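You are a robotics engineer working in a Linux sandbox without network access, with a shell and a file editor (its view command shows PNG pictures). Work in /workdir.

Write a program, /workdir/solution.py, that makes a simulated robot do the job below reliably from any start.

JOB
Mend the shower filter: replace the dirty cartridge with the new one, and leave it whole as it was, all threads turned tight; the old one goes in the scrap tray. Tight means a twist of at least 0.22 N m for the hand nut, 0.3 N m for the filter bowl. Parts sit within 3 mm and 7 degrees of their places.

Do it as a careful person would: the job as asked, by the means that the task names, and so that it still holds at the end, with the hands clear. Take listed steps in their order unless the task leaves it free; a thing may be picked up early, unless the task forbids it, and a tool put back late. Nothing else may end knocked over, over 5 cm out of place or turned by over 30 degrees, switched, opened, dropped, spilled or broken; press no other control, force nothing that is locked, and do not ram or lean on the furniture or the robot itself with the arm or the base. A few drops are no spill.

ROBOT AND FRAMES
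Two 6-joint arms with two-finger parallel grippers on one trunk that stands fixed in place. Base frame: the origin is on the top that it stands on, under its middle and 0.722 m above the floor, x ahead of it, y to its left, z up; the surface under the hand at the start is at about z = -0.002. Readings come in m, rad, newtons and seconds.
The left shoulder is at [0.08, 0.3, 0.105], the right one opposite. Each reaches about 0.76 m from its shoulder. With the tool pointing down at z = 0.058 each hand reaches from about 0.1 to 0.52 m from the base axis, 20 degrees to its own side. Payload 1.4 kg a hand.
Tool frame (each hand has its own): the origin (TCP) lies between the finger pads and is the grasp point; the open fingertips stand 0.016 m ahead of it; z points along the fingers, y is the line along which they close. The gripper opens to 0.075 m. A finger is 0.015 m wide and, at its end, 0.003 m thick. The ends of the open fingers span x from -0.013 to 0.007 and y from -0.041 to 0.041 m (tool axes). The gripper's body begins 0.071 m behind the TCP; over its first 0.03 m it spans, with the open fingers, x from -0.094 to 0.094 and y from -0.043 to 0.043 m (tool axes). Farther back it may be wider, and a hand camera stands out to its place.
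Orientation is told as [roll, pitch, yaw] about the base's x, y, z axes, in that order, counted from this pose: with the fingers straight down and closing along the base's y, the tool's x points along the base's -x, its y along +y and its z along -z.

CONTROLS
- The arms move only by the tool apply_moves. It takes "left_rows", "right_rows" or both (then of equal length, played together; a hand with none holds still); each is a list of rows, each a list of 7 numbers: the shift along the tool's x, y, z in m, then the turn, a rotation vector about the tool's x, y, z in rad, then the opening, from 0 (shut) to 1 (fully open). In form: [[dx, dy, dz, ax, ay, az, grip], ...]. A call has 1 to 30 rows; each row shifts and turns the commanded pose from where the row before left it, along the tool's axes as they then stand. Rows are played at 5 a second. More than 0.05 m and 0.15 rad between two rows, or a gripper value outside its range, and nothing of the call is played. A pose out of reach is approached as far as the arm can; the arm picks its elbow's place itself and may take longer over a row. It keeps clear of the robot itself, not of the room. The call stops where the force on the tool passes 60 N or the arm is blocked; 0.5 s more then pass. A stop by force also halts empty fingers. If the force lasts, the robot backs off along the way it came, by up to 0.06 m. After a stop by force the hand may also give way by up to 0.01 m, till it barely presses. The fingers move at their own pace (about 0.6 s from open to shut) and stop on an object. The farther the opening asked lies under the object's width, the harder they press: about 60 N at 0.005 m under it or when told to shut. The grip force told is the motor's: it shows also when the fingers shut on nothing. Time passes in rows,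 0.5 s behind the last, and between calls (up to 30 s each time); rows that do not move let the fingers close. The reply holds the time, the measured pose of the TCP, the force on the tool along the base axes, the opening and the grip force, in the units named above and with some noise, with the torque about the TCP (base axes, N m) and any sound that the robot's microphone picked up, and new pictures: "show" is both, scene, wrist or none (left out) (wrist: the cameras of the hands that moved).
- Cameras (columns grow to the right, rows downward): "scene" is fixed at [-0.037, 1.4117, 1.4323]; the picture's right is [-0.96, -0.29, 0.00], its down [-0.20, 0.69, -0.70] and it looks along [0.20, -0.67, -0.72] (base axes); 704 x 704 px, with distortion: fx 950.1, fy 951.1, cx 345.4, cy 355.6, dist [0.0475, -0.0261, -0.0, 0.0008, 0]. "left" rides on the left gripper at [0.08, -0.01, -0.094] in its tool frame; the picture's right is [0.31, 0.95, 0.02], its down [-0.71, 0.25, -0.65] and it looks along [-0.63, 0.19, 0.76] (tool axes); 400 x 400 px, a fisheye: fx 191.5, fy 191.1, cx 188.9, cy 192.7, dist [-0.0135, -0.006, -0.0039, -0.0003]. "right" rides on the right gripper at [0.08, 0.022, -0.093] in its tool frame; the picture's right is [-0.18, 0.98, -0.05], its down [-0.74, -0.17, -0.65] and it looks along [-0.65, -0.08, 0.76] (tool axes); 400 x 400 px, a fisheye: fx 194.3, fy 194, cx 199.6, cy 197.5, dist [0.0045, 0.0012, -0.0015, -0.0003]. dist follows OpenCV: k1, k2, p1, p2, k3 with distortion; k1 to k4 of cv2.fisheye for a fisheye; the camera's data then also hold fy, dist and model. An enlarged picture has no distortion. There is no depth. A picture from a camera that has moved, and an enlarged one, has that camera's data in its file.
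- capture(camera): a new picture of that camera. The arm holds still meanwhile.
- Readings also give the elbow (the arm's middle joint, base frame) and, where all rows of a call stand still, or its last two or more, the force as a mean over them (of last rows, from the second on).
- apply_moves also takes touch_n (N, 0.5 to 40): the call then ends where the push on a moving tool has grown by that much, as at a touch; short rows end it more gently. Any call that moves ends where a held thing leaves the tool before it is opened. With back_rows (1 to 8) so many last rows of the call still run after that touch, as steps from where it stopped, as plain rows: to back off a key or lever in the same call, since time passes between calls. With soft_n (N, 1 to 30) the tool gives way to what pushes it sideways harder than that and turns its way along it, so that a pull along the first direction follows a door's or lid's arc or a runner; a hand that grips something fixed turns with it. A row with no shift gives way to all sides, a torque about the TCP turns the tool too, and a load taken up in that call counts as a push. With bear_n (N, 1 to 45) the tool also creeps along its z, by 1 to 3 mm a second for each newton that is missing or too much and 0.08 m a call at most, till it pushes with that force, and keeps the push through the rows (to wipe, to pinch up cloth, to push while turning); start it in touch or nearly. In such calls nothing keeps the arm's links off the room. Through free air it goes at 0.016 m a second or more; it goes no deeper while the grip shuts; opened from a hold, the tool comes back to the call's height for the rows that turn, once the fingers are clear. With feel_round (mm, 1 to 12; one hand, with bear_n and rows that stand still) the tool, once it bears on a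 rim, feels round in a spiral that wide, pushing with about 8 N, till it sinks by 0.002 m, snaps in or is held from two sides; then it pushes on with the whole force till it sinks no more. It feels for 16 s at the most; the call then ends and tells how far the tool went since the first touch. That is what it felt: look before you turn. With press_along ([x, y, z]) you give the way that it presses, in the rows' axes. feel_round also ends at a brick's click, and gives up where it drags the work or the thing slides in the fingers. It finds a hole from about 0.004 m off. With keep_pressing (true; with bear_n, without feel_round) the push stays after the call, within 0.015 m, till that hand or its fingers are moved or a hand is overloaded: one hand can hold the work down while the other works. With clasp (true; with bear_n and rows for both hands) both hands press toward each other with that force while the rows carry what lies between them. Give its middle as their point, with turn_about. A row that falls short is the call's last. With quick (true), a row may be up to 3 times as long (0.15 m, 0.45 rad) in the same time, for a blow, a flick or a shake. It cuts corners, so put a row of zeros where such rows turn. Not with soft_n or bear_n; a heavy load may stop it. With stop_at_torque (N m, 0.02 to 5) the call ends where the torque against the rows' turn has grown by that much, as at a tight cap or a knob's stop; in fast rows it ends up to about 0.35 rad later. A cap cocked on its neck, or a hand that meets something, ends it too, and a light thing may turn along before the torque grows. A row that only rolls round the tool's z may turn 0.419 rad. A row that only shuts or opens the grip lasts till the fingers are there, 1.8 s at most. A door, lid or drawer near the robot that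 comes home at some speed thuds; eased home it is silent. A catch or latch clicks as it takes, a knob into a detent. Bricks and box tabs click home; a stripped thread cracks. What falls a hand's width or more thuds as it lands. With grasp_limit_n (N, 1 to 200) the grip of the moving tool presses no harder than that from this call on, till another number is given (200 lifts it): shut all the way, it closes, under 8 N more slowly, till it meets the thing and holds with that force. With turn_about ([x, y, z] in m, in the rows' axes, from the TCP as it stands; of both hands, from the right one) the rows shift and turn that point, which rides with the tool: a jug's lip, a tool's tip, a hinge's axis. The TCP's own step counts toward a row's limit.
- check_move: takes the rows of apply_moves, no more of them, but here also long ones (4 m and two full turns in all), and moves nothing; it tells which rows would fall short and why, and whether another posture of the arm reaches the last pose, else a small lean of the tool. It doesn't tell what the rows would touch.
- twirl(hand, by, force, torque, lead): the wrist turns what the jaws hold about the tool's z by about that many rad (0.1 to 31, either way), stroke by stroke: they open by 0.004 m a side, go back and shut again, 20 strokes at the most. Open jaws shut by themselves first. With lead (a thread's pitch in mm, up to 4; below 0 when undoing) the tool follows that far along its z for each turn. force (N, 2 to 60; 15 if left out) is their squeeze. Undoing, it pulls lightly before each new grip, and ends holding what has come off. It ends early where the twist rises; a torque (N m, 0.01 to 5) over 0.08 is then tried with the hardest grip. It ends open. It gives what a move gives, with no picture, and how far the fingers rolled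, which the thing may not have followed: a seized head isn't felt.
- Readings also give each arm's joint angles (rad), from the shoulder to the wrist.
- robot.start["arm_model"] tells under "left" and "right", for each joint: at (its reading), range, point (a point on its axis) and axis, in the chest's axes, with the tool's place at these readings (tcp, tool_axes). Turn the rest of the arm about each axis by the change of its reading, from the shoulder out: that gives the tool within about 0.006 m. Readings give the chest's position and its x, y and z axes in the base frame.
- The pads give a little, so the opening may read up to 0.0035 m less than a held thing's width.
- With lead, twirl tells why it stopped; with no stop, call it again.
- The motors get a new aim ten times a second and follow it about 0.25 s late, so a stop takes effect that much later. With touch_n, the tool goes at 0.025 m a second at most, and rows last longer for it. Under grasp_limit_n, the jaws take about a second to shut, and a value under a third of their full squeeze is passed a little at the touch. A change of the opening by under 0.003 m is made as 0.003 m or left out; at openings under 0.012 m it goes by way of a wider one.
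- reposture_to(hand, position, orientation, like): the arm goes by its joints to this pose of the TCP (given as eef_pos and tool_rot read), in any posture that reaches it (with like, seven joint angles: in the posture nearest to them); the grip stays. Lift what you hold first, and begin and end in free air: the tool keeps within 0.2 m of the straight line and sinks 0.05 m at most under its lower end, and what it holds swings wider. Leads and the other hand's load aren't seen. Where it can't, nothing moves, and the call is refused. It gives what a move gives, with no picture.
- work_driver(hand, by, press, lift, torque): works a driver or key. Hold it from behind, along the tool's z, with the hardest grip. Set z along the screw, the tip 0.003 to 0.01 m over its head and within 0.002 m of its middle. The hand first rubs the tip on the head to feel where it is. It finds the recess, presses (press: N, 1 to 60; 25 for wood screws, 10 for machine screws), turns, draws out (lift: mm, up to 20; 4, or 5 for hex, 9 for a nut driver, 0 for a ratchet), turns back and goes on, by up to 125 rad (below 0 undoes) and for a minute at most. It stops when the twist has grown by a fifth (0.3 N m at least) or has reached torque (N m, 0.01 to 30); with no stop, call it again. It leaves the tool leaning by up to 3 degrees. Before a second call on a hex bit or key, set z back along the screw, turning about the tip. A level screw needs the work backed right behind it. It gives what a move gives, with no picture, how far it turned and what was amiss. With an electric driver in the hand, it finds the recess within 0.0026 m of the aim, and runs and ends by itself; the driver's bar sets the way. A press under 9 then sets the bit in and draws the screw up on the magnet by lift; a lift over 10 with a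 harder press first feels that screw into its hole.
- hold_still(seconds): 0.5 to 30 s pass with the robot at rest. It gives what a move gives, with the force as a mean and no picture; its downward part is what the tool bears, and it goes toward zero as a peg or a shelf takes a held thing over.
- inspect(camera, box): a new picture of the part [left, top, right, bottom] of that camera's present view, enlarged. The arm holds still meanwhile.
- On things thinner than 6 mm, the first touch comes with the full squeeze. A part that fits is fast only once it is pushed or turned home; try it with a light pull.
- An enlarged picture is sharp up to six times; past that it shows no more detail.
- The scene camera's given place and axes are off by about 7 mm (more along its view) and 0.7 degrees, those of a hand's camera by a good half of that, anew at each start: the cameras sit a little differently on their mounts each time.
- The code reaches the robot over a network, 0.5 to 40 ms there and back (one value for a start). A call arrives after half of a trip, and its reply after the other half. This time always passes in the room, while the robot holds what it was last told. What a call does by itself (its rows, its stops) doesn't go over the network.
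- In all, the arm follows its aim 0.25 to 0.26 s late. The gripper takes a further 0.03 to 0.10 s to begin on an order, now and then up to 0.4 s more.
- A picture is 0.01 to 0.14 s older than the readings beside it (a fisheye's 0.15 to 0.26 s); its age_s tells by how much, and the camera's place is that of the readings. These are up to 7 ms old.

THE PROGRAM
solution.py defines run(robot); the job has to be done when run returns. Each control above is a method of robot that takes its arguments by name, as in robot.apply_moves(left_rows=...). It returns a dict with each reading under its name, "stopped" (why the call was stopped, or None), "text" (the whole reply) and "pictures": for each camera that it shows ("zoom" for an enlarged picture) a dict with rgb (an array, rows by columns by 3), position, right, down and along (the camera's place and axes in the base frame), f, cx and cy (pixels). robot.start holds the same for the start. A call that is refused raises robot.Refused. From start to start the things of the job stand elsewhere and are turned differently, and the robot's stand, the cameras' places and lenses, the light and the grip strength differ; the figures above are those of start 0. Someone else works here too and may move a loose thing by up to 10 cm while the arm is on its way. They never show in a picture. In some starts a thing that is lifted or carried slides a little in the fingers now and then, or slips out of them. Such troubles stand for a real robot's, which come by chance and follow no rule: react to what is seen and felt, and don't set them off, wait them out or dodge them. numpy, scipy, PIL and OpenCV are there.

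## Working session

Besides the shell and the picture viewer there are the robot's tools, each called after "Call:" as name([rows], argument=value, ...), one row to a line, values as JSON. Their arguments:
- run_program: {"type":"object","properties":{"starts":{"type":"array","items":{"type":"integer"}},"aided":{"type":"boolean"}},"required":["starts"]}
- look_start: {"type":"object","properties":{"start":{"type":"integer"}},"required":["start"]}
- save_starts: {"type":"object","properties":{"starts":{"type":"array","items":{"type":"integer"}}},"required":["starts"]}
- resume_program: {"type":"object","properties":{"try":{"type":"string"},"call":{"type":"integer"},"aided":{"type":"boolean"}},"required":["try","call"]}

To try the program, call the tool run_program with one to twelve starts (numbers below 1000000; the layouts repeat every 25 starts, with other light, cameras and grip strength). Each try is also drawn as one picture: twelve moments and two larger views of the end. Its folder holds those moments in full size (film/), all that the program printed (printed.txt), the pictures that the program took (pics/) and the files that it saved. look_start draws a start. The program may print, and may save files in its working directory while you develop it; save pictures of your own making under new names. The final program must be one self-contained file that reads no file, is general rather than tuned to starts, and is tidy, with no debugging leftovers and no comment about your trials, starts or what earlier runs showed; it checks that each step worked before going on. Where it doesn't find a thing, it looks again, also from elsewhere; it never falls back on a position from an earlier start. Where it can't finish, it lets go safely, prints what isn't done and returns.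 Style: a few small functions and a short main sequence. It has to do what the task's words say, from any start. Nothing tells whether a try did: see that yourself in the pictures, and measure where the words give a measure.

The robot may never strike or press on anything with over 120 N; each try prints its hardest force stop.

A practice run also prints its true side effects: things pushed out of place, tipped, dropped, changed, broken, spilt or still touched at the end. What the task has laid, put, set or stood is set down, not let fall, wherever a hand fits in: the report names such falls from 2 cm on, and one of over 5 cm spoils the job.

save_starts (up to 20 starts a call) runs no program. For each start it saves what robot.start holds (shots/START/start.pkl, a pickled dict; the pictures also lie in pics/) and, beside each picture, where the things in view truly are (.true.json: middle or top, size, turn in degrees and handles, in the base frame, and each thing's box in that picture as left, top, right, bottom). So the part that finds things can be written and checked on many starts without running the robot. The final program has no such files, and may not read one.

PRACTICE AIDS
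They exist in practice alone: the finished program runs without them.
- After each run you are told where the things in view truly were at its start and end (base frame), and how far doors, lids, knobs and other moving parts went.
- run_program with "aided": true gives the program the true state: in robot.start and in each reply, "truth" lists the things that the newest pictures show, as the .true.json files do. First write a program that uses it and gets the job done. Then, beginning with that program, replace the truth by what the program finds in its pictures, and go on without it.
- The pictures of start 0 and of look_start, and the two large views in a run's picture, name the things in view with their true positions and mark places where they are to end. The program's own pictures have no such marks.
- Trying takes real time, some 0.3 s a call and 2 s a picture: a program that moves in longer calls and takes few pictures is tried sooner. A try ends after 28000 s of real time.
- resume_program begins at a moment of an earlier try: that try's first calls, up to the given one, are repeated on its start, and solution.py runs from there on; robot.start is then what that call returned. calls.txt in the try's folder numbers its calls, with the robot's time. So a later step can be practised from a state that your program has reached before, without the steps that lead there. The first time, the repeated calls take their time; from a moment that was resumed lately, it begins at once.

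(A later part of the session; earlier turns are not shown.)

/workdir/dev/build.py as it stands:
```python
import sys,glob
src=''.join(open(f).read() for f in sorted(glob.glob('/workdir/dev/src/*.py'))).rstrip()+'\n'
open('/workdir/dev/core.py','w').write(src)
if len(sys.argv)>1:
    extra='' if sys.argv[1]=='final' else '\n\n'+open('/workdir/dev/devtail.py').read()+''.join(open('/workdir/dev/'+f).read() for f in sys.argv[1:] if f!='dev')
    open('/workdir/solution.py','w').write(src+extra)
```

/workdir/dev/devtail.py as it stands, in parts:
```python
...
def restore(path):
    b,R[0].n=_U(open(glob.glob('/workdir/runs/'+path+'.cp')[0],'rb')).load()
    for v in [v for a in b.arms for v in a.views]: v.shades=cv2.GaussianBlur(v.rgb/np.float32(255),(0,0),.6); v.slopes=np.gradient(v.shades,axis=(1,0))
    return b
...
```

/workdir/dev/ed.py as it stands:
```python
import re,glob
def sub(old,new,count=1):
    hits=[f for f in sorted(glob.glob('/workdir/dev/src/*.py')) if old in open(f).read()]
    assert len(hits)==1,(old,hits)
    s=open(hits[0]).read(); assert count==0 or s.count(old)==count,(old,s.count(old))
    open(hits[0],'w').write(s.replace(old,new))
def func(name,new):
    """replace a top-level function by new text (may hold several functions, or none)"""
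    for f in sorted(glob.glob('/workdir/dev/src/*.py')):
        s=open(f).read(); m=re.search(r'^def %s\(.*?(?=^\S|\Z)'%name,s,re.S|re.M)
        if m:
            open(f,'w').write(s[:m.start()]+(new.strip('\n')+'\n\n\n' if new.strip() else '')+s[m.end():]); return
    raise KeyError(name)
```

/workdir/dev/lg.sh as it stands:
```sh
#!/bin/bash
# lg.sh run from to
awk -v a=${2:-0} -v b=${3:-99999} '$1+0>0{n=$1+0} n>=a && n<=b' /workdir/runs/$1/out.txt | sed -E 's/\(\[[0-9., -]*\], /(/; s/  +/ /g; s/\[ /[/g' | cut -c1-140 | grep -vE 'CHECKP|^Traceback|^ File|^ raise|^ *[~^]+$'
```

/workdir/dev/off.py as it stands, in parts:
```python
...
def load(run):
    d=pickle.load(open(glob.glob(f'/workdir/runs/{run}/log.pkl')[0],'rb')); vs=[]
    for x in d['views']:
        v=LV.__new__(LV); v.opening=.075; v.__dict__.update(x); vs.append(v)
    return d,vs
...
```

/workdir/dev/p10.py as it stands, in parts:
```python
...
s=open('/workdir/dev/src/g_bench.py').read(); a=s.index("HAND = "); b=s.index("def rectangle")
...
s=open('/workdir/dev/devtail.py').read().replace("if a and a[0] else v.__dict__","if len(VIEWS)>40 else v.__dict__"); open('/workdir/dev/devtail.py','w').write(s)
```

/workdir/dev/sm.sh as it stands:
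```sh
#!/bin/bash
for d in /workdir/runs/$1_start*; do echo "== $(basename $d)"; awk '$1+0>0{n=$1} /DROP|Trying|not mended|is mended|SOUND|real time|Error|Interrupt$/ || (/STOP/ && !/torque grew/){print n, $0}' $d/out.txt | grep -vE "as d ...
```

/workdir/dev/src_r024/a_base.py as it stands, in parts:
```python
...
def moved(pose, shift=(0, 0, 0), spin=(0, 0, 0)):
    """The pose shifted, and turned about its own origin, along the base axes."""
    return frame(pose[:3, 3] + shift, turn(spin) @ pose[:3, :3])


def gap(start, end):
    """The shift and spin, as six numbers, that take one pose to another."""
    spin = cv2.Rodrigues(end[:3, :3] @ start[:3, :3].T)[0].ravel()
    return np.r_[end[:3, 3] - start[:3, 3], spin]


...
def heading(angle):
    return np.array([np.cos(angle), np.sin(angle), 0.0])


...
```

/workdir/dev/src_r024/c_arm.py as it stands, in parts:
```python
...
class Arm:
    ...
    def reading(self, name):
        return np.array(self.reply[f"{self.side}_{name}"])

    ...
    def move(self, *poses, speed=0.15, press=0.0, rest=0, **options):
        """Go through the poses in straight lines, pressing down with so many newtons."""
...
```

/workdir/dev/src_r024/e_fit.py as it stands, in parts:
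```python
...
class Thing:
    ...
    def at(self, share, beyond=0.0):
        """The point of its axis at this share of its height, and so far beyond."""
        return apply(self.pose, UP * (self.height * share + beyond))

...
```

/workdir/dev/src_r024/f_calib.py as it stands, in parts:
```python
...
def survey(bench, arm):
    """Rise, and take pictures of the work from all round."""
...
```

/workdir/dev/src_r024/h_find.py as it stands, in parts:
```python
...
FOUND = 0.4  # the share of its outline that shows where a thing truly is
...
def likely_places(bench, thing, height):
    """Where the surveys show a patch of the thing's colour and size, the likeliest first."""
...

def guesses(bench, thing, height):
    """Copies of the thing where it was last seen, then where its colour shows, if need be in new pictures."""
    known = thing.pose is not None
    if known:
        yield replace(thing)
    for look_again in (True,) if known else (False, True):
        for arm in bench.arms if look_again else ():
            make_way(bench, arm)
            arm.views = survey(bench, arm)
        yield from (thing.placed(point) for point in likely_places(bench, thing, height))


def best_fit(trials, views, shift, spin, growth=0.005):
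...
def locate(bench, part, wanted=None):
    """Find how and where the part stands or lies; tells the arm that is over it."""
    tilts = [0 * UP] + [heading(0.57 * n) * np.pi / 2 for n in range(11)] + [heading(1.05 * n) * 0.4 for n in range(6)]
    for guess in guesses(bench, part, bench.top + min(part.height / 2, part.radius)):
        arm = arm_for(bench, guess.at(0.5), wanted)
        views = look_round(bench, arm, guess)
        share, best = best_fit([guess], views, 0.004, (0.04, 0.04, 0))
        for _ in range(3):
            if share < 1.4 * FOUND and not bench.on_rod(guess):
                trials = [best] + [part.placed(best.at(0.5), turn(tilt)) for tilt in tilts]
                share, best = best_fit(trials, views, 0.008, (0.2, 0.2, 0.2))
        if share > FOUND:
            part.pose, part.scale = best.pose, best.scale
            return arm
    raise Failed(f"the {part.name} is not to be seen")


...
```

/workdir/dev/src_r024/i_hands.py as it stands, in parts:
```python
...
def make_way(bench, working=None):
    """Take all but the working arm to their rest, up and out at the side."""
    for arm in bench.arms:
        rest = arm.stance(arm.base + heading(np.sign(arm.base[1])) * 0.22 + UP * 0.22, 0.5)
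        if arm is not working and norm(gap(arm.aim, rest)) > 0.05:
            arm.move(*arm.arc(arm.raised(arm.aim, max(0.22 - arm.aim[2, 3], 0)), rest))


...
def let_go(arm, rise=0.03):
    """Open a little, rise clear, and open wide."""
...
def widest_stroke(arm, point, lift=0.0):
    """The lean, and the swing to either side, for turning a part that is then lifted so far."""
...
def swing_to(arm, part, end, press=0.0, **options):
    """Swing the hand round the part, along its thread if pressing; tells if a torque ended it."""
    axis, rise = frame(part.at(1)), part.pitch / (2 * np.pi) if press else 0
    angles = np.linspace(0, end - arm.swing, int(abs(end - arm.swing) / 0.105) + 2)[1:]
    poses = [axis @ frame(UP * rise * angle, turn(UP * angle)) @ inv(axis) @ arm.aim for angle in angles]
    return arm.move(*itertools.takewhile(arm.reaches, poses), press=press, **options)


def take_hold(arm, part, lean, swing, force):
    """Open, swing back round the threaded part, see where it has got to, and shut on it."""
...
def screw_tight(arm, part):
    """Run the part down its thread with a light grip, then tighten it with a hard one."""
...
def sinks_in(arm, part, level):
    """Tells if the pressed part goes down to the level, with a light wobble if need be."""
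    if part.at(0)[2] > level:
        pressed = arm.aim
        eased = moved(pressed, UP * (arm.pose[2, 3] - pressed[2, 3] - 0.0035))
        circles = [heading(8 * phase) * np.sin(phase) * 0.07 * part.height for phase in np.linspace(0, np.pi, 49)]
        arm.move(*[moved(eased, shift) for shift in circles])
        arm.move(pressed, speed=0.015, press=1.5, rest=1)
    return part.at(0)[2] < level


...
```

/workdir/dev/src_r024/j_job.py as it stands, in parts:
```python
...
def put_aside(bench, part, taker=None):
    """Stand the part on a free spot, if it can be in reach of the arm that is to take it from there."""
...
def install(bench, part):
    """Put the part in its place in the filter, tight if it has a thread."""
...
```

```bash
cd /workdir/runs; python3 - <<'E'
import glob,re,numpy as np,collections
D=collections.defaultdict(list)
for f in sorted(glob.glob('02[0-9]_*/out.txt')):
    for l in open(f):
        m=re.match(r'(\d+)\s+fit (\w+) ([a-z ]+) ([\d.]+) at',l)
        if m: D[m[2],m[3]].append(float(m[4]))
for k in sorted(D):
    v=np.sort(D[k]); print(k,len(v),v[:7].tolist(),'med',np.median(v))
E
```

```text
('best1', 'carbon block') 58 [0.11, 0.11, 0.12, 0.12, 0.12, 0.12, 0.13] med 0.675
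('best1', 'dirty cartridge') 25 [0.06, 0.11, 0.12, 0.14, 0.15, 0.19, 0.56] med 0.58
('best1', 'filter') 8 [0.26, 0.27, 0.27, 0.43, 0.44, 0.45, 0.45] med 0.435
('best1', 'filter bowl') 39 [0.16, 0.26, 0.28, 0.3, 0.48, 0.5, 0.5] med 0.53
('best1', 'hand nut') 73 [0.1, 0.15, 0.15, 0.16, 0.16, 0.16, 0.17] med 0.59
('best1', 'mat') 16 [0.56, 0.61, 0.62, 0.65, 0.66, 0.68, 0.68] med 0.685
('best1', 'new cartridge') 67 [0.09, 0.09, 0.09, 0.1, 0.1, 0.11, 0.11] med 0.6
('best1', 'rod') 48 [0.15, 0.15, 0.49, 0.49, 0.5, 0.5, 0.51] med 0.55
('best1', 'spacer disc') 40 [0.19, 0.33, 0.51, 0.51, 0.53, 0.54, 0.56] med 0.64
('best10', 'filter') 104 [0.33, 0.36, 0.44, 0.45, 0.45, 0.46, 0.46] med 0.515
('best18', 'mat') 16 [0.63, 0.65, 0.65, 0.65, 0.67, 0.67, 0.68] med 0.69
('best19', 'carbon block') 69 [0.16, 0.16, 0.17, 0.17, 0.17, 0.18, 0.18] med 0.2
('best19', 'dirty cartridge') 17 [0.08, 0.09, 0.09, 0.17, 0.18, 0.18, 0.2] med 0.21
('best19', 'filter') 24 [0.45, 0.45, 0.45, 0.46, 0.46, 0.46, 0.46] med 0.46
('best19', 'filter bowl') 36 [0.25, 0.45, 0.47, 0.52, 0.52, 0.52, 0.52] med 0.54
('best19', 'hand nut') 76 [0.12, 0.12, 0.12, 0.22, 0.22, 0.23, 0.23] med 0.3
('best19', 'new cartridge') 53 [0.12, 0.13, 0.13, 0.15, 0.17, 0.19, 0.2] med 0.28
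('best19', 'spacer disc') 9 [0.26, 0.32, 0.33, 0.33, 0.38, 0.4, 0.54] med 0.38
('best9', 'cradle') 36 [0.36, 0.36, 0.36, 0.39, 0.39, 0.39, 0.39] med 0.45
('find_mount', 'fingers') 32 [0.68, 0.68, 0.69, 0.69, 0.69, 0.7, 0.7] med 0.71
('pick_up', 'carbon block') 25 [0.71, 0.72, 0.73, 0.73, 0.73, 0.73, 0.73] med 0.77
('pick_up', 'dirty cartridge') 17 [0.53, 0.57, 0.57, 0.57, 0.58, 0.58, 0.59] med 0.6
('pick_up', 'filter') 23 [0.52, 0.54, 0.54, 0.55, 0.55, 0.55, 0.56] med 0.57
('pick_up', 'filter bowl') 12 [0.55, 0.58, 0.59, 0.59, 0.59, 0.59, 0.59] med 0.59
('pick_up', 'hand nut') 14 [0.43, 0.57, 0.58, 0.59, 0.62, 0.62, 0.62] med 0.62
('pick_up', 'new cartridge') 20 [0.57, 0.57, 0.65, 0.65, 0.69, 0.7, 0.71] med 0.72
('pick_up', 'spacer disc') 27 [0.64, 0.65, 0.65, 0.66, 0.66, 0.67, 0.67] med 0.74
('see_in_hand', 'carbon block') 100 [0.29, 0.51, 0.51, 0.51, 0.52, 0.52, 0.52] med 0.785
('see_in_hand', 'dirty cartridge') 47 [0.62, 0.63, 0.66, 0.66, 0.67, 0.68, 0.69] med 0.73
('see_in_hand', 'filter') 540 [0.37, 0.4, 0.41, 0.42, 0.42, 0.42, 0.42] med 0.56
('see_in_hand', 'filter bowl') 90 [0.47, 0.47, 0.48, 0.48, 0.49, 0.49, 0.49] med 0.57
('see_in_hand', 'hand nut') 86 [0.51, 0.53, 0.54, 0.54, 0.55, 0.55, 0.56] med 0.61
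('see_in_hand', 'new cartridge') 72 [0.31, 0.35, 0.38, 0.55, 0.58, 0.62, 0.62] med 0.72
('see_in_hand', 'spacer disc') 86 [0.69, 0.69, 0.7, 0.7, 0.71, 0.71, 0.71] med 0.75
('set_down', 'carbon block') 12 [0.73, 0.76, 0.78, 0.79, 0.79, 0.79, 0.8] med 0.795
('set_down', 'dirty cartridge') 15 [0.18, 0.64, 0.64, 0.66, 0.67, 0.67, 0.67] med 0.68
('set_down', 'filter') 12 [0.24, 0.27, 0.27, 0.28, 0.28, 0.28, 0.3] med 0.29000000000000004
('set_down', 'filter bowl') 15 [0.21, 0.23, 0.26, 0.56, 0.57, 0.59, 0.59] med 0.6
('set_down', 'hand nut') 13 [0.12, 0.63, 0.63, 0.64, 0.64, 0.65, 0.65] med 0.65
('set_down', 'new cartridge') 8 [0.21, 0.7, 0.7, 0.72, 0.72, 0.74, 0.74] med 0.72
('set_down', 'spacer disc') 13 [0.73, 0.75, 0.75, 0.75, 0.76, 0.76, 0.76] med 0.76
('take_hold', 'filter bowl') 179 [0.25, 0.27, 0.32, 0.35, 0.4, 0.4, 0.4] med 0.48
('take_hold', 'hand nut') 298 [0.16, 0.16, 0.42, 0.43, 0.45, 0.47, 0.47] med 0.57
```

```bash
cd /workdir/dev; cat > p14.py <<'E'
from ed import *
func('guesses','''
def guesses(bench, thing, height):
    """Copies of the thing where it was last seen or its colour shows, then where that shows in new pictures."""
    if thing.pose is None:
        yield from map(thing.placed, likely_places(bench, thing, height)[:2])
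    else:
        yield replace(thing)
    for _ in range(2):
        for arm in bench.arms:
            arm.views = survey(bench, arm)
        yield from map(thing.placed, likely_places(bench, thing, height))
''')
sub('''        if share > FOUND:
            part.pose, part.scale''','''        if share > 1.1 * FOUND:
            part.pose, part.scale''')
sub('''        circles = [heading(8 * phase) * np.sin(phase) * 0.07 * part.height for phase in np.linspace(0, np.pi, 49)]
        arm.move(*[moved(eased, shift) for shift in circles])
''','''        spiral = [moved(eased, heading(step / 2) * np.sin(step / 16) * 0.07 * part.height) for step in range(25)]
        arm.move(*spiral, *reversed(spiral))  # one way alone would roll the part round
''')
E
python3 p14.py; grep -n CHECKP ../runs/024_start143/out.txt | tail -3; grep -h "rod 0.15" -B3 -A3 ../runs/02*/out.txt | cut -c1-120
cat > e13.py <<'E'
def breakaway(bench, part):
    arm=bench.worker; locate(bench,part)
    lean,span=widest_stroke(arm,part.at(1,-part.pinch))
    take_hold(arm,part,lean,-0.5,200); T=[]
    for sw in np.arange(-.475,.6,.025):
        swing_to(arm,part,sw); T.append(float(arm.reading('ft_torque')[2]))
    print('BREAKAWAY',part.name,T); arm.move(arm.aim)
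    screw_tight(arm,part); let_go(arm)
@dev
def run(robot):
    b=restore('024_start143/install_filter')
    breakaway(b,b.nut); install(b,b.bowl); breakaway(b,b.bowl); make_way(b)
E
python3 build.py e13.py
```

```text
215:CHECKPOINT install_carbon call 768
232:CHECKPOINT install_hand call 825
317:CHECKPOINT install_filter call 1053
<run_path>.Failed: the hand nut has left its thread
1059 t1488 > recover
1062 t1491 > install hand nut
1071    fit best1 rod 0.15 at [314.4  30.8 114.3] d [ 0.1  0.7 -0.1] tilt [-0.3  1. ] s0.983
Trying again, as the rod is not to be seen.
Traceback (most recent call last):
  File "solution.py", line 818, in find_rod
--
<run_path>.Failed: the rod is not to be seen
1071 t1504 > recover
1071 t1504 > install hand nut
1080    fit best1 rod 0.15 at [313.5  31.4 114. ] d [-0.8  1.2 -0.4] tilt [-0.3  1. ] s0.983
Trying again, as the rod is not to be seen.
Traceback (most recent call last):
  File "solution.py", line 818, in find_rod
```

```bash
cd /workdir/dev; grep -l "rod 0.15" ../runs/02*/out.txt; ./lg.sh 020_start116 1030 1082 | cut -c1-130
```

```text
../runs/020_start116/out.txt
1033 < shut_on left hand nut 26.6 z 16.0 lag [-0.3 0.2 -0.5 5.2] w 23.4 Tz 0.02 (-101.0, 0)
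1035 fit see_in_hand hand nut 0.62 at [274.5 169.4 41.8] d [0.1 -0.4 0.2] tilt [0.7 1. ] s0.988 err [-5.5 -0.6 1.8] 0
1038 fit see_in_hand hand nut 0.65 at [314.2 31.4 144. ] d [-0. 0. 0.1] tilt [0. 0.6] s0.988 err [-2.8 1.4 1. ] 1
1041 fit see_in_hand hand nut 0.64 at [314.4 30.9 144.3] d [-0. 0. 0.1] tilt [-0.2 0.6] s0.988 err [-2.6 0.9 1.3] 1
1042 t1462 > slip_on left [0.314 0.03 0.118]
1048 slip_on sw0.00 z 124.8 lag [0.5 -0.7 -1.3 -0.4] w 23.4 Tz 0.01 (-101.0, 0) foot [-0.4 0.6 -1.7]
1049 fit see_in_hand hand nut 0.64 at [313.9 30.7 122. ] d [-0.1 -0.1 -0.1] tilt [0.2 0.5] s0.988 err [-4.1 0.7 0. ] 0
1050 thread_takes sw0.00 z 124.8 lag [0.5 -0.7 -1. -0.4] w 23.4 Tz -0.04 (-101.0, 0)
1051 swing_to sw1.45 z 125.1 lag [-7.3 -5.4 -0.9 17.7] w 21.4 Tz -0.29 (-99.0, 0)
1052 swing_to sw-1.50 z 125.1 lag [20.2 20.4 -1.4 15.9] w 18.6 Tz 0.1 (-99.0, 0)
1054 comes_off sw-1.50 z 125.9 lag [19.1 20.1 5. 23. ] w 18.6 Tz 0.02 (-100.0, 1)
1055 < comes_off left hand nut 0.0 False z 125.8 lag [20. 19.6 -2. 28. ] w 18.6 Tz 0.02 (-100.0, 0)
1055 < thread_takes left hand nut True z 125.8 lag [20. 19.6 -2. 28. ] w 18.6 Tz 0.02 (-100.0, 0)
1055 t1480 > screw_tight left hand nut
1059 fit take_hold hand nut 0.16 at [308.7 23.9 122.1] d [0.8 0.9 -1. ] tilt [-3.1 4.2] s0.988 err [-8.3 -7.1 1.1] 0
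Trying again, as the hand nut has left its thread.
<run_path>.Failed: the hand nut has left its thread
1059 t1488 > recover
1062 t1491 > install hand nut
1071 fit best1 rod 0.15 at [314.4 30.8 114.3] d [0.1 0.7 -0.1] tilt [-0.3 1. ] s0.983
Trying again, as the rod is not to be seen.
<run_path>.Failed: the rod is not to be seen
1071 t1504 > recover
1071 t1504 > install hand nut
1080 fit best1 rod 0.15 at [313.5 31.4 114. ] d [-0.8 1.2 -0.4] tilt [-0.3 1. ] s0.983
Trying again, as the rod is not to be seen.
<run_path>.Failed: the rod is not to be seen
1080 t1518 > recover
The filter is not mended: the hand nut could not be put where it belongs.
real time 1955 cpu 70 sim 1524.4
```

Call:
resume_program(try="024_start143", call=1053, aided=true)

```text
start 143: the program ran to its end; ended at 1943 s after 338 calls; force stops 0; side effects: none; picture: runs/025_start143/film.png
truly, at the start (base frame, m): 
truly, at the end (base frame, m): new cartridge middle [0.339, -0.127, 0.054], turned 98.0 degrees; spacer disc middle [0.339, -0.127, 0.076], turned -81.0 degrees; carbon block middle [0.338, -0.127, 0.096], turned -85.0 degrees; filter bowl middle [0.338, -0.126, 0.094], turned -62.0 degrees; dirty cartridge middle [0.388, -0.394, 0.026], turned -128.0 degrees; scrap tray top [0.391, -0.395, 0.008], turned 19.0 degrees; scrap tray middle [0.391, -0.395, 0.014], turned 19.0 degrees; service board middle [0.348, -0.202, 0.001], turned -82.0 degrees; filter head middle [0.338, -0.126, 0.062], turned -82.0 degrees
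```

```bash
cd /workdir/dev; ./sm.sh 025; grep BREAK ../runs/025*/out.txt
```

```text
== 025_start143
1386 real time 608 cpu 18 sim 1943.4
BREAKAWAY hand nut [-0.18, -0.27, -0.24, -0.47, -0.44, -0.49, -0.37, -0.35, -0.35, -0.3, -0.28, -0.26, -0.27, -0.22, -0.22, -0.13, -0.14, -0.12, -0.12, -0.06, -0.08, -0.13, -0.12, -0.11, -0.1, -0.04, -0.06, -0.09, -0.05, -0.06, -0.08, -0.04, -0.08, -0.08, -0.07, -0.1, -0.08, -0.09, -0.12, -0.08, -0.03, -0.06, -0.04]
BREAKAWAY filter bowl [-0.12, -0.3, -0.25, -0.14, -0.28, -0.26, -0.24, -0.28, -0.22, -0.25, -0.2, -0.16, -0.18, -0.19, -0.13, -0.15, -0.2, -0.11, -0.07, -0.1, -0.08, -0.07, -0.1, -0.04, -0.07, -0.06, -0.08, -0.07, -0.09, -0.08, -0.08, -0.05, -0.11, -0.08, -0.13, -0.11, -0.04, -0.07, -0.08, -0.07, -0.06, -0.06, -0.1]
```

```bash
cd /workdir/dev; cat > x8.py <<'E'
import sys,re,glob
for f in sorted(sum((glob.glob('/workdir/runs/'+p+'/out.txt') for p in sys.argv[2:]),[])):
    on=False; out=[]
    for l in open(f):
        if '> screw_tight' in l:
            on=sys.argv[1] in l
            if on: out.append('\n  NEW')
        elif ' > ' in l: on=False
        if on:
            m=re.search(r'swing_to sw(\S+) z (\S+) lag \[(.*?)\] w (\S+) Tz (\S+)',l)
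            if m: out.append(f"{float(m[1])-float(m[3].split()[3])/1e3:.2f}:{m[5]}")
            if 'shut_on' in l: out.append('|G'+re.search(r'(\d+) +z',l)[1])
            if 'STOP' in l: out.append('STOP')
    print(f[14:26],' '.join(out))
E
python3 x8.py bowl 025* 024*; python3 x8.py nut 025*
```

```text
024_start125 
  NEW |G12 -1.29:0.04 |G12 -1.29:0.05 |G12 -1.29:0.1 |G12 -1.29:0.07 |G12 -1.29:0.06 |G12 STOP 0.63:-0.21 |G200 0.49:0.09 0.48:0.16 0.45:0.2 0.43:0.25 0.41:0.25 0.39:0.28 0.36:0.22 0.34:0.26 0.31:0.26 0.29:0.31 0.26:0.28 0.25:0.34 0.24:0.59 0.25:0.72
024_start134 
  NEW |G12 -1.44:0.05 |G12 -1.44:0.06 |G12 -1.44:0.02 |G12 -1.44:0.03 |G12 -1.44:0.08 |G12 STOP -1.42:-0.02 |G200 0.49:0.14 0.48:0.26 0.45:0.26 0.43:0.33 0.40:0.31 0.39:0.34 0.36:0.34 0.34:0.4 0.31:0.36 0.29:0.36 0.26:0.35 0.26:0.56 0.25:0.72
024_start141 
  NEW |G12 -1.28:0.08 |G12 STOP 1.23:-0.09 |G200 0.48:0.07 0.46:0.1 0.44:0.11 0.42:0.08 0.39:0.07 0.37:0.02 0.33:0.06 0.32:0.09 0.28:0.09 0.27:0.06 0.24:0.07 0.22:0.09 0.19:0.08 0.17:0.1 0.14:0.08 0.12:0.09 0.09:0.1 0.07:0.15 0.04:0.07 0.02:0.11 -0.01:0.1 -0.03:0.1 -0.06:0.09 -0.08:0.06 -0.11:0.13 -0.13:0.09 -0.16:0.06 -0.18:0.11 -0.21:0.07 -0.23:0.09 -0.26:0.09 -0.28:0.09 -0.31:0.1 -0.33:0.08 -0.36:0.09 -0.38:0.05 -0.41:0.07 -0.43:0.11 -0.46:0.11 -0.48:0.08 -0.51:0.06 -0.53:0.12 -0.56:0.11 -0.57:0.1 -0.61:0.07 -0.63:0.11 -0.66:0.12 |G12 -1.28:0.1 |G12 -1.28:0.11 |G12 -1.28:0.06 |G12 -1.29:0.1 |G12 STOP 1.10:-0.06 |G200 0.49:0.18 0.48:0.19 0.46:0.28 0.43:0.26 0.41:0.24 0.39:0.27 0.37:0.31 0.34:0.34 0.32:0.35 0.30:0.37 0.27:0.39 0.25:0.41 0.23:0.39 0.21:0.39 0.18:0.47 0.16:0.46 0.13:0.45 0.12:0.55 0.12:0.71
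024_start143 
  NEW |G12 -1.29:0.04 |G12 -1.29:0.07 |G12 -1.29:0.07 |G12 -1.44:0.07 |G12 -1.44:0.07 |G12 -1.44:0.09 |G12 STOP 0.94:-0.21 |G200 0.50:0.14 0.49:0.16 0.46:0.22 0.44:0.28 0.42:0.26 0.40:0.23 0.38:0.27 0.36:0.27 0.32:0.27 0.31:0.28 0.30:0.5 0.29:0.63
025_start143 
  NEW |G12 -1.29:0.08 |G12 -1.30:0.04 |G12 -1.30:0.06 |G12 -1.44:0.09 |G12 -1.44:0.07 |G12 -1.45:0.07 |G12 STOP 0.93:-0.22 |G200 0.50:0.2 0.49:0.24 0.46:0.28 0.45:0.28 0.42:0.28 0.40:0.26 0.37:0.28 0.35:0.28 0.34:0.45 0.34:0.64 
  NEW |G12 STOP 0.71:-0.1 |G200 0.49:0.17 0.48:0.17 0.45:0.14 0.44:0.17 0.41:0.23 0.39:0.21 0.37:0.26 0.34:0.19 0.31:0.23 0.30:0.29 0.27:0.26 0.25:0.24 0.22:0.27 0.20:0.28 0.18:0.34 0.18:0.62
025_start143 
  NEW |G12 STOP 0.65:-0.03 |G200 0.49:0.14 0.49:0.24 0.46:0.29 0.45:0.29 0.43:0.26 0.40:0.36 0.39:0.3 0.36:0.36 0.34:0.38 0.31:0.4 0.30:0.39 0.27:0.49 0.25:0.52
```

```bash
cd /workdir/dev; cat > e13.py <<'E'
def breakaway(bench, part):
    arm=bench.worker; locate(bench,part)
    lean,span=widest_stroke(arm,part.at(1,-part.pinch))
    take_hold(arm,part,lean,-0.5,200); T=[]; p0=arm.pose
    for sw in np.r_[np.arange(-.495,-.33,.005),np.arange(-.3,.2,.05)]:
        swing_to(arm,part,sw); T.append(f"{gap(p0,arm.pose)[5]*1e3:.0f}:{-arm.reading('ft_torque')[2]}")
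    print('BREAKAWAY',part.name,part.twist,*T); arm.move(arm.aim)
@dev
def run(robot):
    b=restore('024_start143/install_filter')
    install(b,b.bowl)
    for tw in (.9,1.3):
        breakaway(b,b.bowl); b.bowl.twist=tw; screw_tight(b.worker,b.bowl); let_go(b.worker)
    breakaway(b,b.bowl); let_go(b.worker)
    make_way(b)
E
python3 build.py e13.py; python3 -c "
import pickle; s=pickle.load(open('/workdir/shots/3/start.pkl','rb')); print([k for k in s]); print(s.get('text','')[:300])"
```

```text
['stopped', 'text', 'time', 'left_eef_pos', 'left_tool_rot', 'left_ft_force', 'left_ft_torque', 'left_gripper_width', 'left_gripper_force', 'left_joint angles', 'left_elbow', 'right_eef_pos', 'right_tool_rot', 'right_ft_force', 'right_ft_torque', 'right_gripper_width', 'right_gripper_force', 'right_joint angles', 'right_elbow', 'chest position', 'chest axes', 'pictures', 'arm_model']
time: 0.0
left_eef_pos: [0.3047, 0.2957, 0.1218]
left_tool_rot: [-0.009, 0.0, 0.0]
left_ft_force: [-0.6, 0.3, 1.0]
left_ft_torque: [-0.02, 0.02, -0.02]
left_gripper_width: 0.075
left_gripper_force: 0.1
left_joint angles: [0.01, 0.065, 0.0, 1.773, 1.306, 1.562, 0.012]
left_elbow: [0.0971, 0.3, 0.3679
```

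Call:
resume_program(try="024_start143", call=1053, aided=true)

```text
start 143: the program ran to its end; ended at 1976 s after 378 calls; force stops 0; side effects: none; picture: runs/026_start143/film.png
truly, at the start (base frame, m): 
truly, at the end (base frame, m): new cartridge middle [0.338, -0.128, 0.054], turned 98.0 degrees; spacer disc middle [0.337, -0.127, 0.076], turned -82.0 degrees; carbon block middle [0.338, -0.128, 0.096], turned -87.0 degrees; filter bowl middle [0.338, -0.127, 0.094], turned -45.0 degrees; dirty cartridge middle [0.388, -0.394, 0.026], turned -128.0 degrees; scrap tray top [0.391, -0.395, 0.008], turned 19.0 degrees; scrap tray middle [0.391, -0.395, 0.014], turned 19.0 degrees; service board middle [0.348, -0.202, 0.001], turned -82.0 degrees; filter head middle [0.338, -0.127, 0.062], turned -82.0 degrees
```

```bash
cd /workdir/dev; ./sm.sh 026; grep BREAK ../runs/026*/out.txt; python3 x8.py bowl 026*
```

```text
== 026_start143
1383 real time 600 cpu 13 sim 1975.8
BREAKAWAY filter bowl 0.6 1:0.04 1:0.09 2:0.11 2:0.18 2:0.17 5:0.2 6:0.26 11:0.27 16:0.23 19:0.25 21:0.26 27:0.26 33:0.31 37:0.3 41:0.3 51:0.29 51:0.29 65:0.23 65:0.22 74:0.23 79:0.25 79:0.26 81:0.27 93:0.23 93:0.26 103:0.31 103:0.24 109:0.32 111:0.25 119:0.3 119:0.26 132:0.26 132:0.29 170:0.3 220:0.28 273:0.22 325:0.18 379:0.15 431:0.13 486:0.08 543:0.03 587:0.08 643:0.05
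BREAKAWAY filter bowl 0.9 1:0.05 1:0.05 2:0.12 2:0.2 2:0.17 3:0.22 5:0.21 9:0.25 15:0.22 18:0.25 25:0.26 27:0.25 33:0.23 39:0.26 44:0.24 47:0.24 51:0.24 55:0.27 65:0.26 67:0.24 77:0.22 77:0.23 87:0.18 91:0.23 93:0.23 96:0.23 102:0.27 105:0.25 117:0.25 117:0.29 128:0.26 130:0.19 131:0.24 168:0.29 223:0.25 271:0.2 325:0.15 377:0.12 433:0.17 486:0.11 541:0.05 590:0.04 641:0.08
BREAKAWAY filter bowl 1.3 1:0.03 1:0.03 1:0.13 2:0.18 3:0.13 5:0.24 5:0.28 9:0.24 14:0.26 21:0.25 24:0.24 28:0.25 30:0.26 41:0.29 41:0.24 52:0.25 52:0.24 61:0.25 66:0.26 68:0.22 70:0.27 80:0.28 81:0.24 92:0.27 92:0.25 97:0.29 103:0.28 108:0.25 110:0.27 120:0.24 120:0.26 132:0.27 136:0.24 172:0.23 225:0.26 277:0.19 331:0.19 382:0.13 434:0.08 488:0.09 547:0.1 586:0.07 636:0.05
026_start143 
  NEW |G12 -1.29:0.09 |G12 -1.29:0.1 |G12 -1.29:0.06 |G12 -1.44:0.06 |G12 -1.44:0.03 |G12 -1.44:0.06 |G12 STOP 0.85:-0.22 |G200 0.50:0.14 0.49:0.28 0.47:0.29 0.45:0.27 0.42:0.29 0.40:0.34 0.39:0.51 0.39:0.7 
  NEW |G12 STOP 0.88:-0.17 |G200 0.51:0.2 0.50:0.27 0.46:0.3 0.45:0.34 0.44:0.59 0.44:0.71 0.43:0.85 0.42:0.97 
  NEW |G12 STOP 0.85:-0.2 |G200 0.50:0.16 0.49:0.25 0.48:0.37 0.47:0.41 0.46:0.74 0.46:0.8 0.44:0.95 0.45:1.11 0.44:1.32
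```

```bash
cd /workdir/dev; python3 - <<'E'
import pickle
for r in ('026_start143','025_start143'):
  d=pickle.load(open(f'/workdir/runs/{r}/log.pkl','rb')); last=None; out=[]
  for i,(n,k,o) in enumerate(d['log']):
    T={t['name']:t for t in o.get('truth',[])}
    if 'filter head' in T:
        s=(T['filter head']['yaw'],T.get('filter bowl',{}).get('yaw'))
        if s!=last: out.append(f'{i}:{s[0]}/{s[1]}'); last=s
  print(' '.join(out))
print(T.keys()); 
for i,(n,k,o) in enumerate(d['log']):
    for t in o.get('truth',[]):
        if t['name']=='filter bowl': x=t
print(x)
E
```

```text
378:-82.0/-45.0
338:-82.0/-62.0
dict_keys(['new cartridge', 'spacer disc', 'carbon block', 'filter bowl', 'dirty cartridge', 'scrap tray', 'service board', 'filter head'])
{'name': 'filter bowl', 'centre': [0.338, -0.126, 0.094], 'size': [0.066, 0.066, 0.115], 'yaw': -62.0, 'tilt': 0, 'foot_top_z': [0.036, 0.151]}
```

```bash
cd /workdir/dev; python3 - <<'E'
import pickle
for r in ('024_start125','024_start134','024_start141'):
  d=pickle.load(open(f'/workdir/runs/{r}/log.pkl','rb')); last=None; out=[]
  for i,(n,k,o) in enumerate(d['log']):
    T={t['name']:t for t in o.get('truth',[])}
    if 'filter head' in T:
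        s=T['filter head']['yaw']
        if s!=last: out.append(f'{i}:{s:.0f}'); last=s
  print(r,' '.join(out[-40:])); del d
E
grep -h CHECKP ../runs/024_start125/out.txt | tr '\n' ' '
```

```text
024_start125 0:-101 187:-100 288:-101 289:-100 299:-101 1050:-102 1183:-101 1193:-102
024_start134 0:-57 295:-100 302:-99 307:-103 308:-105 320:-107 321:-109 333:-110 334:-111 346:-113 351:-112 352:-113 355:-112 359:-115 360:-116 365:-115 367:-116 369:-115 372:-116 373:-115 385:-116 411:-117 417:-79 478:-97 490:-98 1413:-99
024_start141 0:-101 174:-100 184:-101 1073:-102 1268:-101 1285:-102
CHECKPOINT seat_filter call 122 CHECKPOINT put_aside_filter call 150 CHECKPOINT put_aside_hand call 255 CHECKPOINT put_aside_carbon call 465 CHECKPOINT put_aside_spacer call 506 CHECKPOINT scrap_dirty call 550 CHECKPOINT install_new call 612 CHECKPOINT install_spacer call 732 CHECKPOINT install_carbon call 798 CHECKPOINT install_hand call 858 CHECKPOINT install_filter call 1075 
```

```bash
cd /workdir/dev; cat > e14.py <<'E'
def curve(bench, part, sign, most, step=.025):
    arm=bench.worker
    lean,span=widest_stroke(arm,part.at(1,-part.pinch))
    take_hold(arm,part,lean,-sign*0.6,200); T=[]; p0=arm.pose
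    for sw in sign*np.arange(-.6+step,.6,step):
        swing_to(arm,part,sw); t=-sign*arm.reading('ft_torque')[2]; T.append(f"{sign*gap(p0,arm.pose)[5]*1e2:.0f}:{t*100:.0f}")
        if t>most: break
    print('CURVE',part.name,sign,*T,[(n,R[0].T[n]['yaw'],R[0].T[n]['foot_top_z']) for n in (part.name,'carbon block')]); arm.move(arm.pose)
@dev
def run(robot):
    b=restore('024_start125/put_aside_filter')
    for p in (b.bowl,b.nut):
        locate(b,p); print('CURVE0',[(n,R[0].T[n]['yaw'],R[0].T[n]['foot_top_z']) for n in (p.name,'carbon block')])
        curve(b,p,-1,1.0); curve(b,p,1,2); let_go(b.worker)
        if p is b.bowl: put_aside(b,p)
E
python3 build.py e14.py
```

```text
(no output)
```

Call:
resume_program(try="024_start125", call=150, aided=true)

```text
start 125: the program ran to its end; ended at 585 s after 338 calls; force stops 0; side effects: none; picture: runs/027_start125/film.png
truly, at the start (base frame, m): new cartridge middle [0.189, -0.258, 0.017], turned -16.0 degrees; spacer disc middle [0.327, 0.221, 0.08], turned -98.0 degrees; carbon block middle [0.327, 0.221, 0.099], turned -97.0 degrees; filter bowl middle [0.328, 0.221, 0.098], turned 106.0 degrees; dirty cartridge middle [0.327, 0.221, 0.058], turned -98.0 degrees; scrap tray top [0.339, 0.013, 0.013], turned 37.0 degrees; filter head middle [0.328, 0.221, 0.066], turned -101.0 degrees; folded yellow t-shirt middle [0.521, -0.239, 0.034], turned 81.0 degrees; blue dish middle [0.43, -0.41, 0.006], turned 72.0 degrees; folded red t-shirt middle [0.512, -0.23, 0.013], turned 78.0 degrees; linen tray middle [0.515, -0.235, 0.004], turned 79.0 degrees; cedar block middle [0.527, 0.19, 0.009], turned 69.0 degrees; service board middle [0.313, 0.149, 0.007], turned -101.0 degrees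; filter leaflet middle [0.617, 0.476, 0.13], turned -105.0 degrees; scrap tray middle [0.339, 0.013, 0.019], turned 37.0 degrees; teal t-shirt middle [0.542, 0.022, 0.03], its own corners (two of the hem, then the upper outer ends) [[0.62, 0.017, -0.001], [0.558, 0.011, -0.001], [0.536, 0.115, -0.001], [0.593, -0.059, -0.001]], the middle of its top edge [0.471, 0.072, 0.004], 20% lying open
truly, at the end (base frame, m): spacer disc middle [0.326, 0.222, 0.08], turned -96.0 degrees; carbon block middle [0.326, 0.222, 0.099], turned -96.0 degrees; hand nut middle [0.327, 0.222, 0.119], turned -75.0 degrees; filter bowl middle [0.427, 0.468, 0.065], turned 95.0 degrees; dirty cartridge middle [0.326, 0.222, 0.058], turned -97.0 degrees; scrap tray top [0.339, 0.013, 0.013], turned 37.0 degrees; filter head middle [0.327, 0.222, 0.066], turned -100.0 degrees; service board middle [0.313, 0.149, 0.007], turned -101.0 degrees; scrap tray middle [0.339, 0.013, 0.019], turned 37.0 degrees; cedar block middle [0.527, 0.19, 0.009], turned 69.0 degrees; teal t-shirt middle [0.542, 0.022, 0.03], its own corners (two of the hem, then the upper outer ends) [[0.62, 0.017, -0.001], [0.558, 0.011, -0.001], [0.536, 0.115, -0.001], [0.593, -0.059, -0.001]], the middle of its top edge [0.471, 0.072, 0.004], 20% lying open; blue dish middle [0.43, -0.41, 0.006], turned 72.0 degrees; filter leaflet middle [0.617, 0.476, 0.13], turned -105.0 degrees
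```

```bash
cd /workdir/dev; ./sm.sh 027; grep CURVE ../runs/027*/out.txt; python3 x8.py nut 024_start125 024_start134 024_start141 | sed -E 's/\|G12 -1.[0-9]+:[-0-9.]+ //g'
```

```text
== 027_start125
437 real time 584 cpu 5 sim 585.0
CURVE0 [('filter bowl', 106.0, [0.042, 0.154]), ('carbon block', -97.0, [0.084, 0.114])]
CURVE filter bowl -1 2:7 4:6 7:4 9:6 12:5 14:9 17:6 19:7 22:9 24:7 27:8 29:11 32:7 34:8 37:5 40:7 41:10 44:6 47:8 49:3 52:6 55:8 57:8 59:9 62:8 64:7 68:8 69:7 72:4 74:9 77:6 80:9 82:6 85:5 87:5 90:8 92:11 94:3 97:9 100:8 102:9 104:8 107:9 110:5 113:10 115:10 117:11 [('filter bowl', 38.0, [0.041, 0.154]), ('carbon block', -98.0, [0.084, 0.114])]
CURVE filter bowl 1 1:3 4:8 6:12 9:6 11:7 14:8 16:11 18:4 21:6 24:7 26:3 29:8 32:5 33:7 37:10 39:4 41:5 44:6 47:4 49:5 52:4 53:7 56:10 59:6 61:2 64:6 66:11 69:6 71:5 74:10 76:5 79:5 81:5 84:8 87:7 89:6 91:7 94:7 96:5 99:5 102:9 104:8 106:11 109:4 111:9 113:7 116:10 [('filter bowl', 105.0, [0.042, 0.154]), ('carbon block', -97.0, [0.084, 0.114])]
CURVE0 [('hand nut', -100.0, [0.114, 0.125]), ('carbon block', -97.0, [0.084, 0.114])]
CURVE hand nut -1 1:13 3:12 5:15 7:19 10:25 12:25 15:26 17:26 19:31 22:32 24:36 26:46 28:43 30:44 32:43 35:45 37:50 39:61 41:54 43:57 45:58 48:62 51:55 53:63 55:60 57:66 60:69 62:72 64:72 66:76 68:79 71:84 73:85 75:88 77:94 79:91 82:90 83:101 [('hand nut', -141.0, [0.114, 0.125]), ('carbon block', -99.0, [0.084, 0.114])]
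CURVE hand nut 1 1:14 3:13 5:18 5:38 6:54 6:79 7:85 9:87 13:88 16:83 18:77 22:71 24:69 28:66 31:64 33:56 36:52 39:47 42:47 45:45 48:39 51:33 54:39 57:35 59:31 62:24 65:23 67:21 70:19 73:18 75:13 78:12 81:11 84:8 86:10 89:7 91:12 94:9 96:6 99:8 102:6 104:5 107:6 109:7 112:7 114:4 117:6 [('hand nut', -75.0, [0.114, 0.125]), ('carbon block', -96.0, [0.084, 0.114])]
024_start125 
  NEW |G12 STOP 0.65:-0.07 |G200 0.50:0.11 0.48:0.22 0.47:0.2 0.43:0.24 0.41:0.17 0.39:0.22 0.37:0.26 0.34:0.27 0.33:0.31 0.30:0.37 0.29:0.36 0.26:0.4 0.24:0.4 0.22:0.45 0.20:0.48 0.17:0.48 0.15:0.53
024_start134 
  NEW |G12 STOP 0.77:-0.11 |G200 0.49:0.18 0.49:0.17 0.45:0.25 0.44:0.24 0.41:0.21 0.40:0.27 0.36:0.34 0.35:0.28 0.32:0.36 0.30:0.34 0.28:0.46 0.26:0.45 0.23:0.46 0.22:0.46 0.19:0.55
024_start141 
  NEW |G12 STOP -0.43:-0.05 |G200 0.50:0.16 0.48:0.26 0.46:0.24 0.45:0.22 0.42:0.26 0.40:0.28 0.38:0.32 0.36:0.33 0.33:0.35 0.31:0.34 0.29:0.39 0.27:0.44 0.24:0.45 0.22:0.51
```

```bash
cd /workdir/dev; python3 - <<'E'
s=open('e14.py').read()
s=s[:s.index('    for p in (b.bowl,b.nut):')]+'''    p=b.bowl; locate(b,p); screw_tight(b.worker,p); print('CURVE0',R[0].T[p.name],R[0].T['filter head']['yaw'])
    curve(b,p,1,2); let_go(b.worker)
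'''
open('e14.py','w').write(s)
E
python3 build.py e14.py
```

```text
(no output)
```

Call:
resume_program(try="024_start125", call=150, aided=true)

```text
start 125: the program ran to its end; ended at 367 s after 111 calls; force stops 0; side effects: none; picture: runs/028_start125/film.png
truly, at the start (base frame, m): new cartridge middle [0.189, -0.258, 0.017], turned -16.0 degrees; spacer disc middle [0.327, 0.221, 0.08], turned -98.0 degrees; carbon block middle [0.327, 0.221, 0.099], turned -97.0 degrees; filter bowl middle [0.328, 0.221, 0.098], turned 106.0 degrees; dirty cartridge middle [0.327, 0.221, 0.058], turned -98.0 degrees; scrap tray top [0.339, 0.013, 0.013], turned 37.0 degrees; filter head middle [0.328, 0.221, 0.066], turned -101.0 degrees; folded yellow t-shirt middle [0.521, -0.239, 0.034], turned 81.0 degrees; blue dish middle [0.43, -0.41, 0.006], turned 72.0 degrees; folded red t-shirt middle [0.512, -0.23, 0.013], turned 78.0 degrees; linen tray middle [0.515, -0.235, 0.004], turned 79.0 degrees; cedar block middle [0.527, 0.19, 0.009], turned 69.0 degrees; service board middle [0.313, 0.149, 0.007], turned -101.0 degrees; filter leaflet middle [0.617, 0.476, 0.13], turned -105.0 degrees; scrap tray middle [0.339, 0.013, 0.019], turned 37.0 degrees; teal t-shirt middle [0.542, 0.022, 0.03], its own corners (two of the hem, then the upper outer ends) [[0.62, 0.017, -0.001], [0.558, 0.011, -0.001], [0.536, 0.115, -0.001], [0.593, -0.059, -0.001]], the middle of its top edge [0.471, 0.072, 0.004], 20% lying open
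truly, at the end (base frame, m): spacer disc middle [0.326, 0.222, 0.08], turned -96.0 degrees; carbon block middle [0.326, 0.222, 0.099], turned -96.0 degrees; filter bowl middle [0.327, 0.222, 0.097], turned -34.0 degrees; dirty cartridge middle [0.326, 0.222, 0.058], turned -97.0 degrees; scrap tray top [0.339, 0.013, 0.013], turned 37.0 degrees; filter head middle [0.327, 0.222, 0.066], turned -100.0 degrees; service board middle [0.313, 0.149, 0.007], turned -101.0 degrees; scrap tray middle [0.339, 0.013, 0.019], turned 37.0 degrees; cedar block middle [0.527, 0.19, 0.009], turned 69.0 degrees; teal t-shirt middle [0.542, 0.022, 0.03], its own corners (two of the hem, then the upper outer ends) [[0.62, 0.017, -0.001], [0.558, 0.011, -0.001], [0.536, 0.115, -0.001], [0.593, -0.059, -0.001]], the middle of its top edge [0.471, 0.072, 0.004], 20% lying open; blue dish middle [0.43, -0.41, 0.006], turned 72.0 degrees; filter leaflet middle [0.617, 0.476, 0.13], turned -105.0 degrees
```

```bash
cd /workdir/dev; ./sm.sh 028; grep CURVE ../runs/028*/out.txt; python3 x8.py bowl 028* | sed -E 's/\|G12 -1.[0-9]+:[-0-9.]+ //g'
```

```text
== 028_start125
210 real time 179 cpu 2 sim 366.6
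CURVE0 {'name': 'filter bowl', 'centre': [0.327, 0.222, 0.097], 'size': [0.065, 0.065, 0.112], 'yaw': -102.0, 'tilt': 0, 'foot_top_z': [0.041, 0.153]} -102.0
CURVE filter bowl 1 2:17 4:9 5:29 7:26 10:30 12:27 15:30 17:29 20:29 22:25 25:23 28:22 31:18 33:19 36:19 39:17 41:12 44:12 46:10 49:13 52:7 55:9 58:7 60:6 62:9 65:6 67:5 69:9 72:9 75:5 78:8 80:7 82:6 85:6 87:4 90:7 93:10 95:8 97:10 99:10 102:8 105:6 107:8 110:8 113:9 115:3 118:6 [('filter bowl', -35.0, [0.041, 0.154]), ('carbon block', -96.0, [0.084, 0.114])]
028_start125 
  NEW |G12 STOP 0.54:-0.11 |G200 0.50:0.18 0.48:0.19 0.46:0.19 0.43:0.23 0.41:0.25 0.38:0.23 0.36:0.26 0.34:0.25 0.31:0.27 0.29:0.27 0.26:0.27 0.24:0.3 0.22:0.28 0.22:0.52 0.21:0.68 |G200
```

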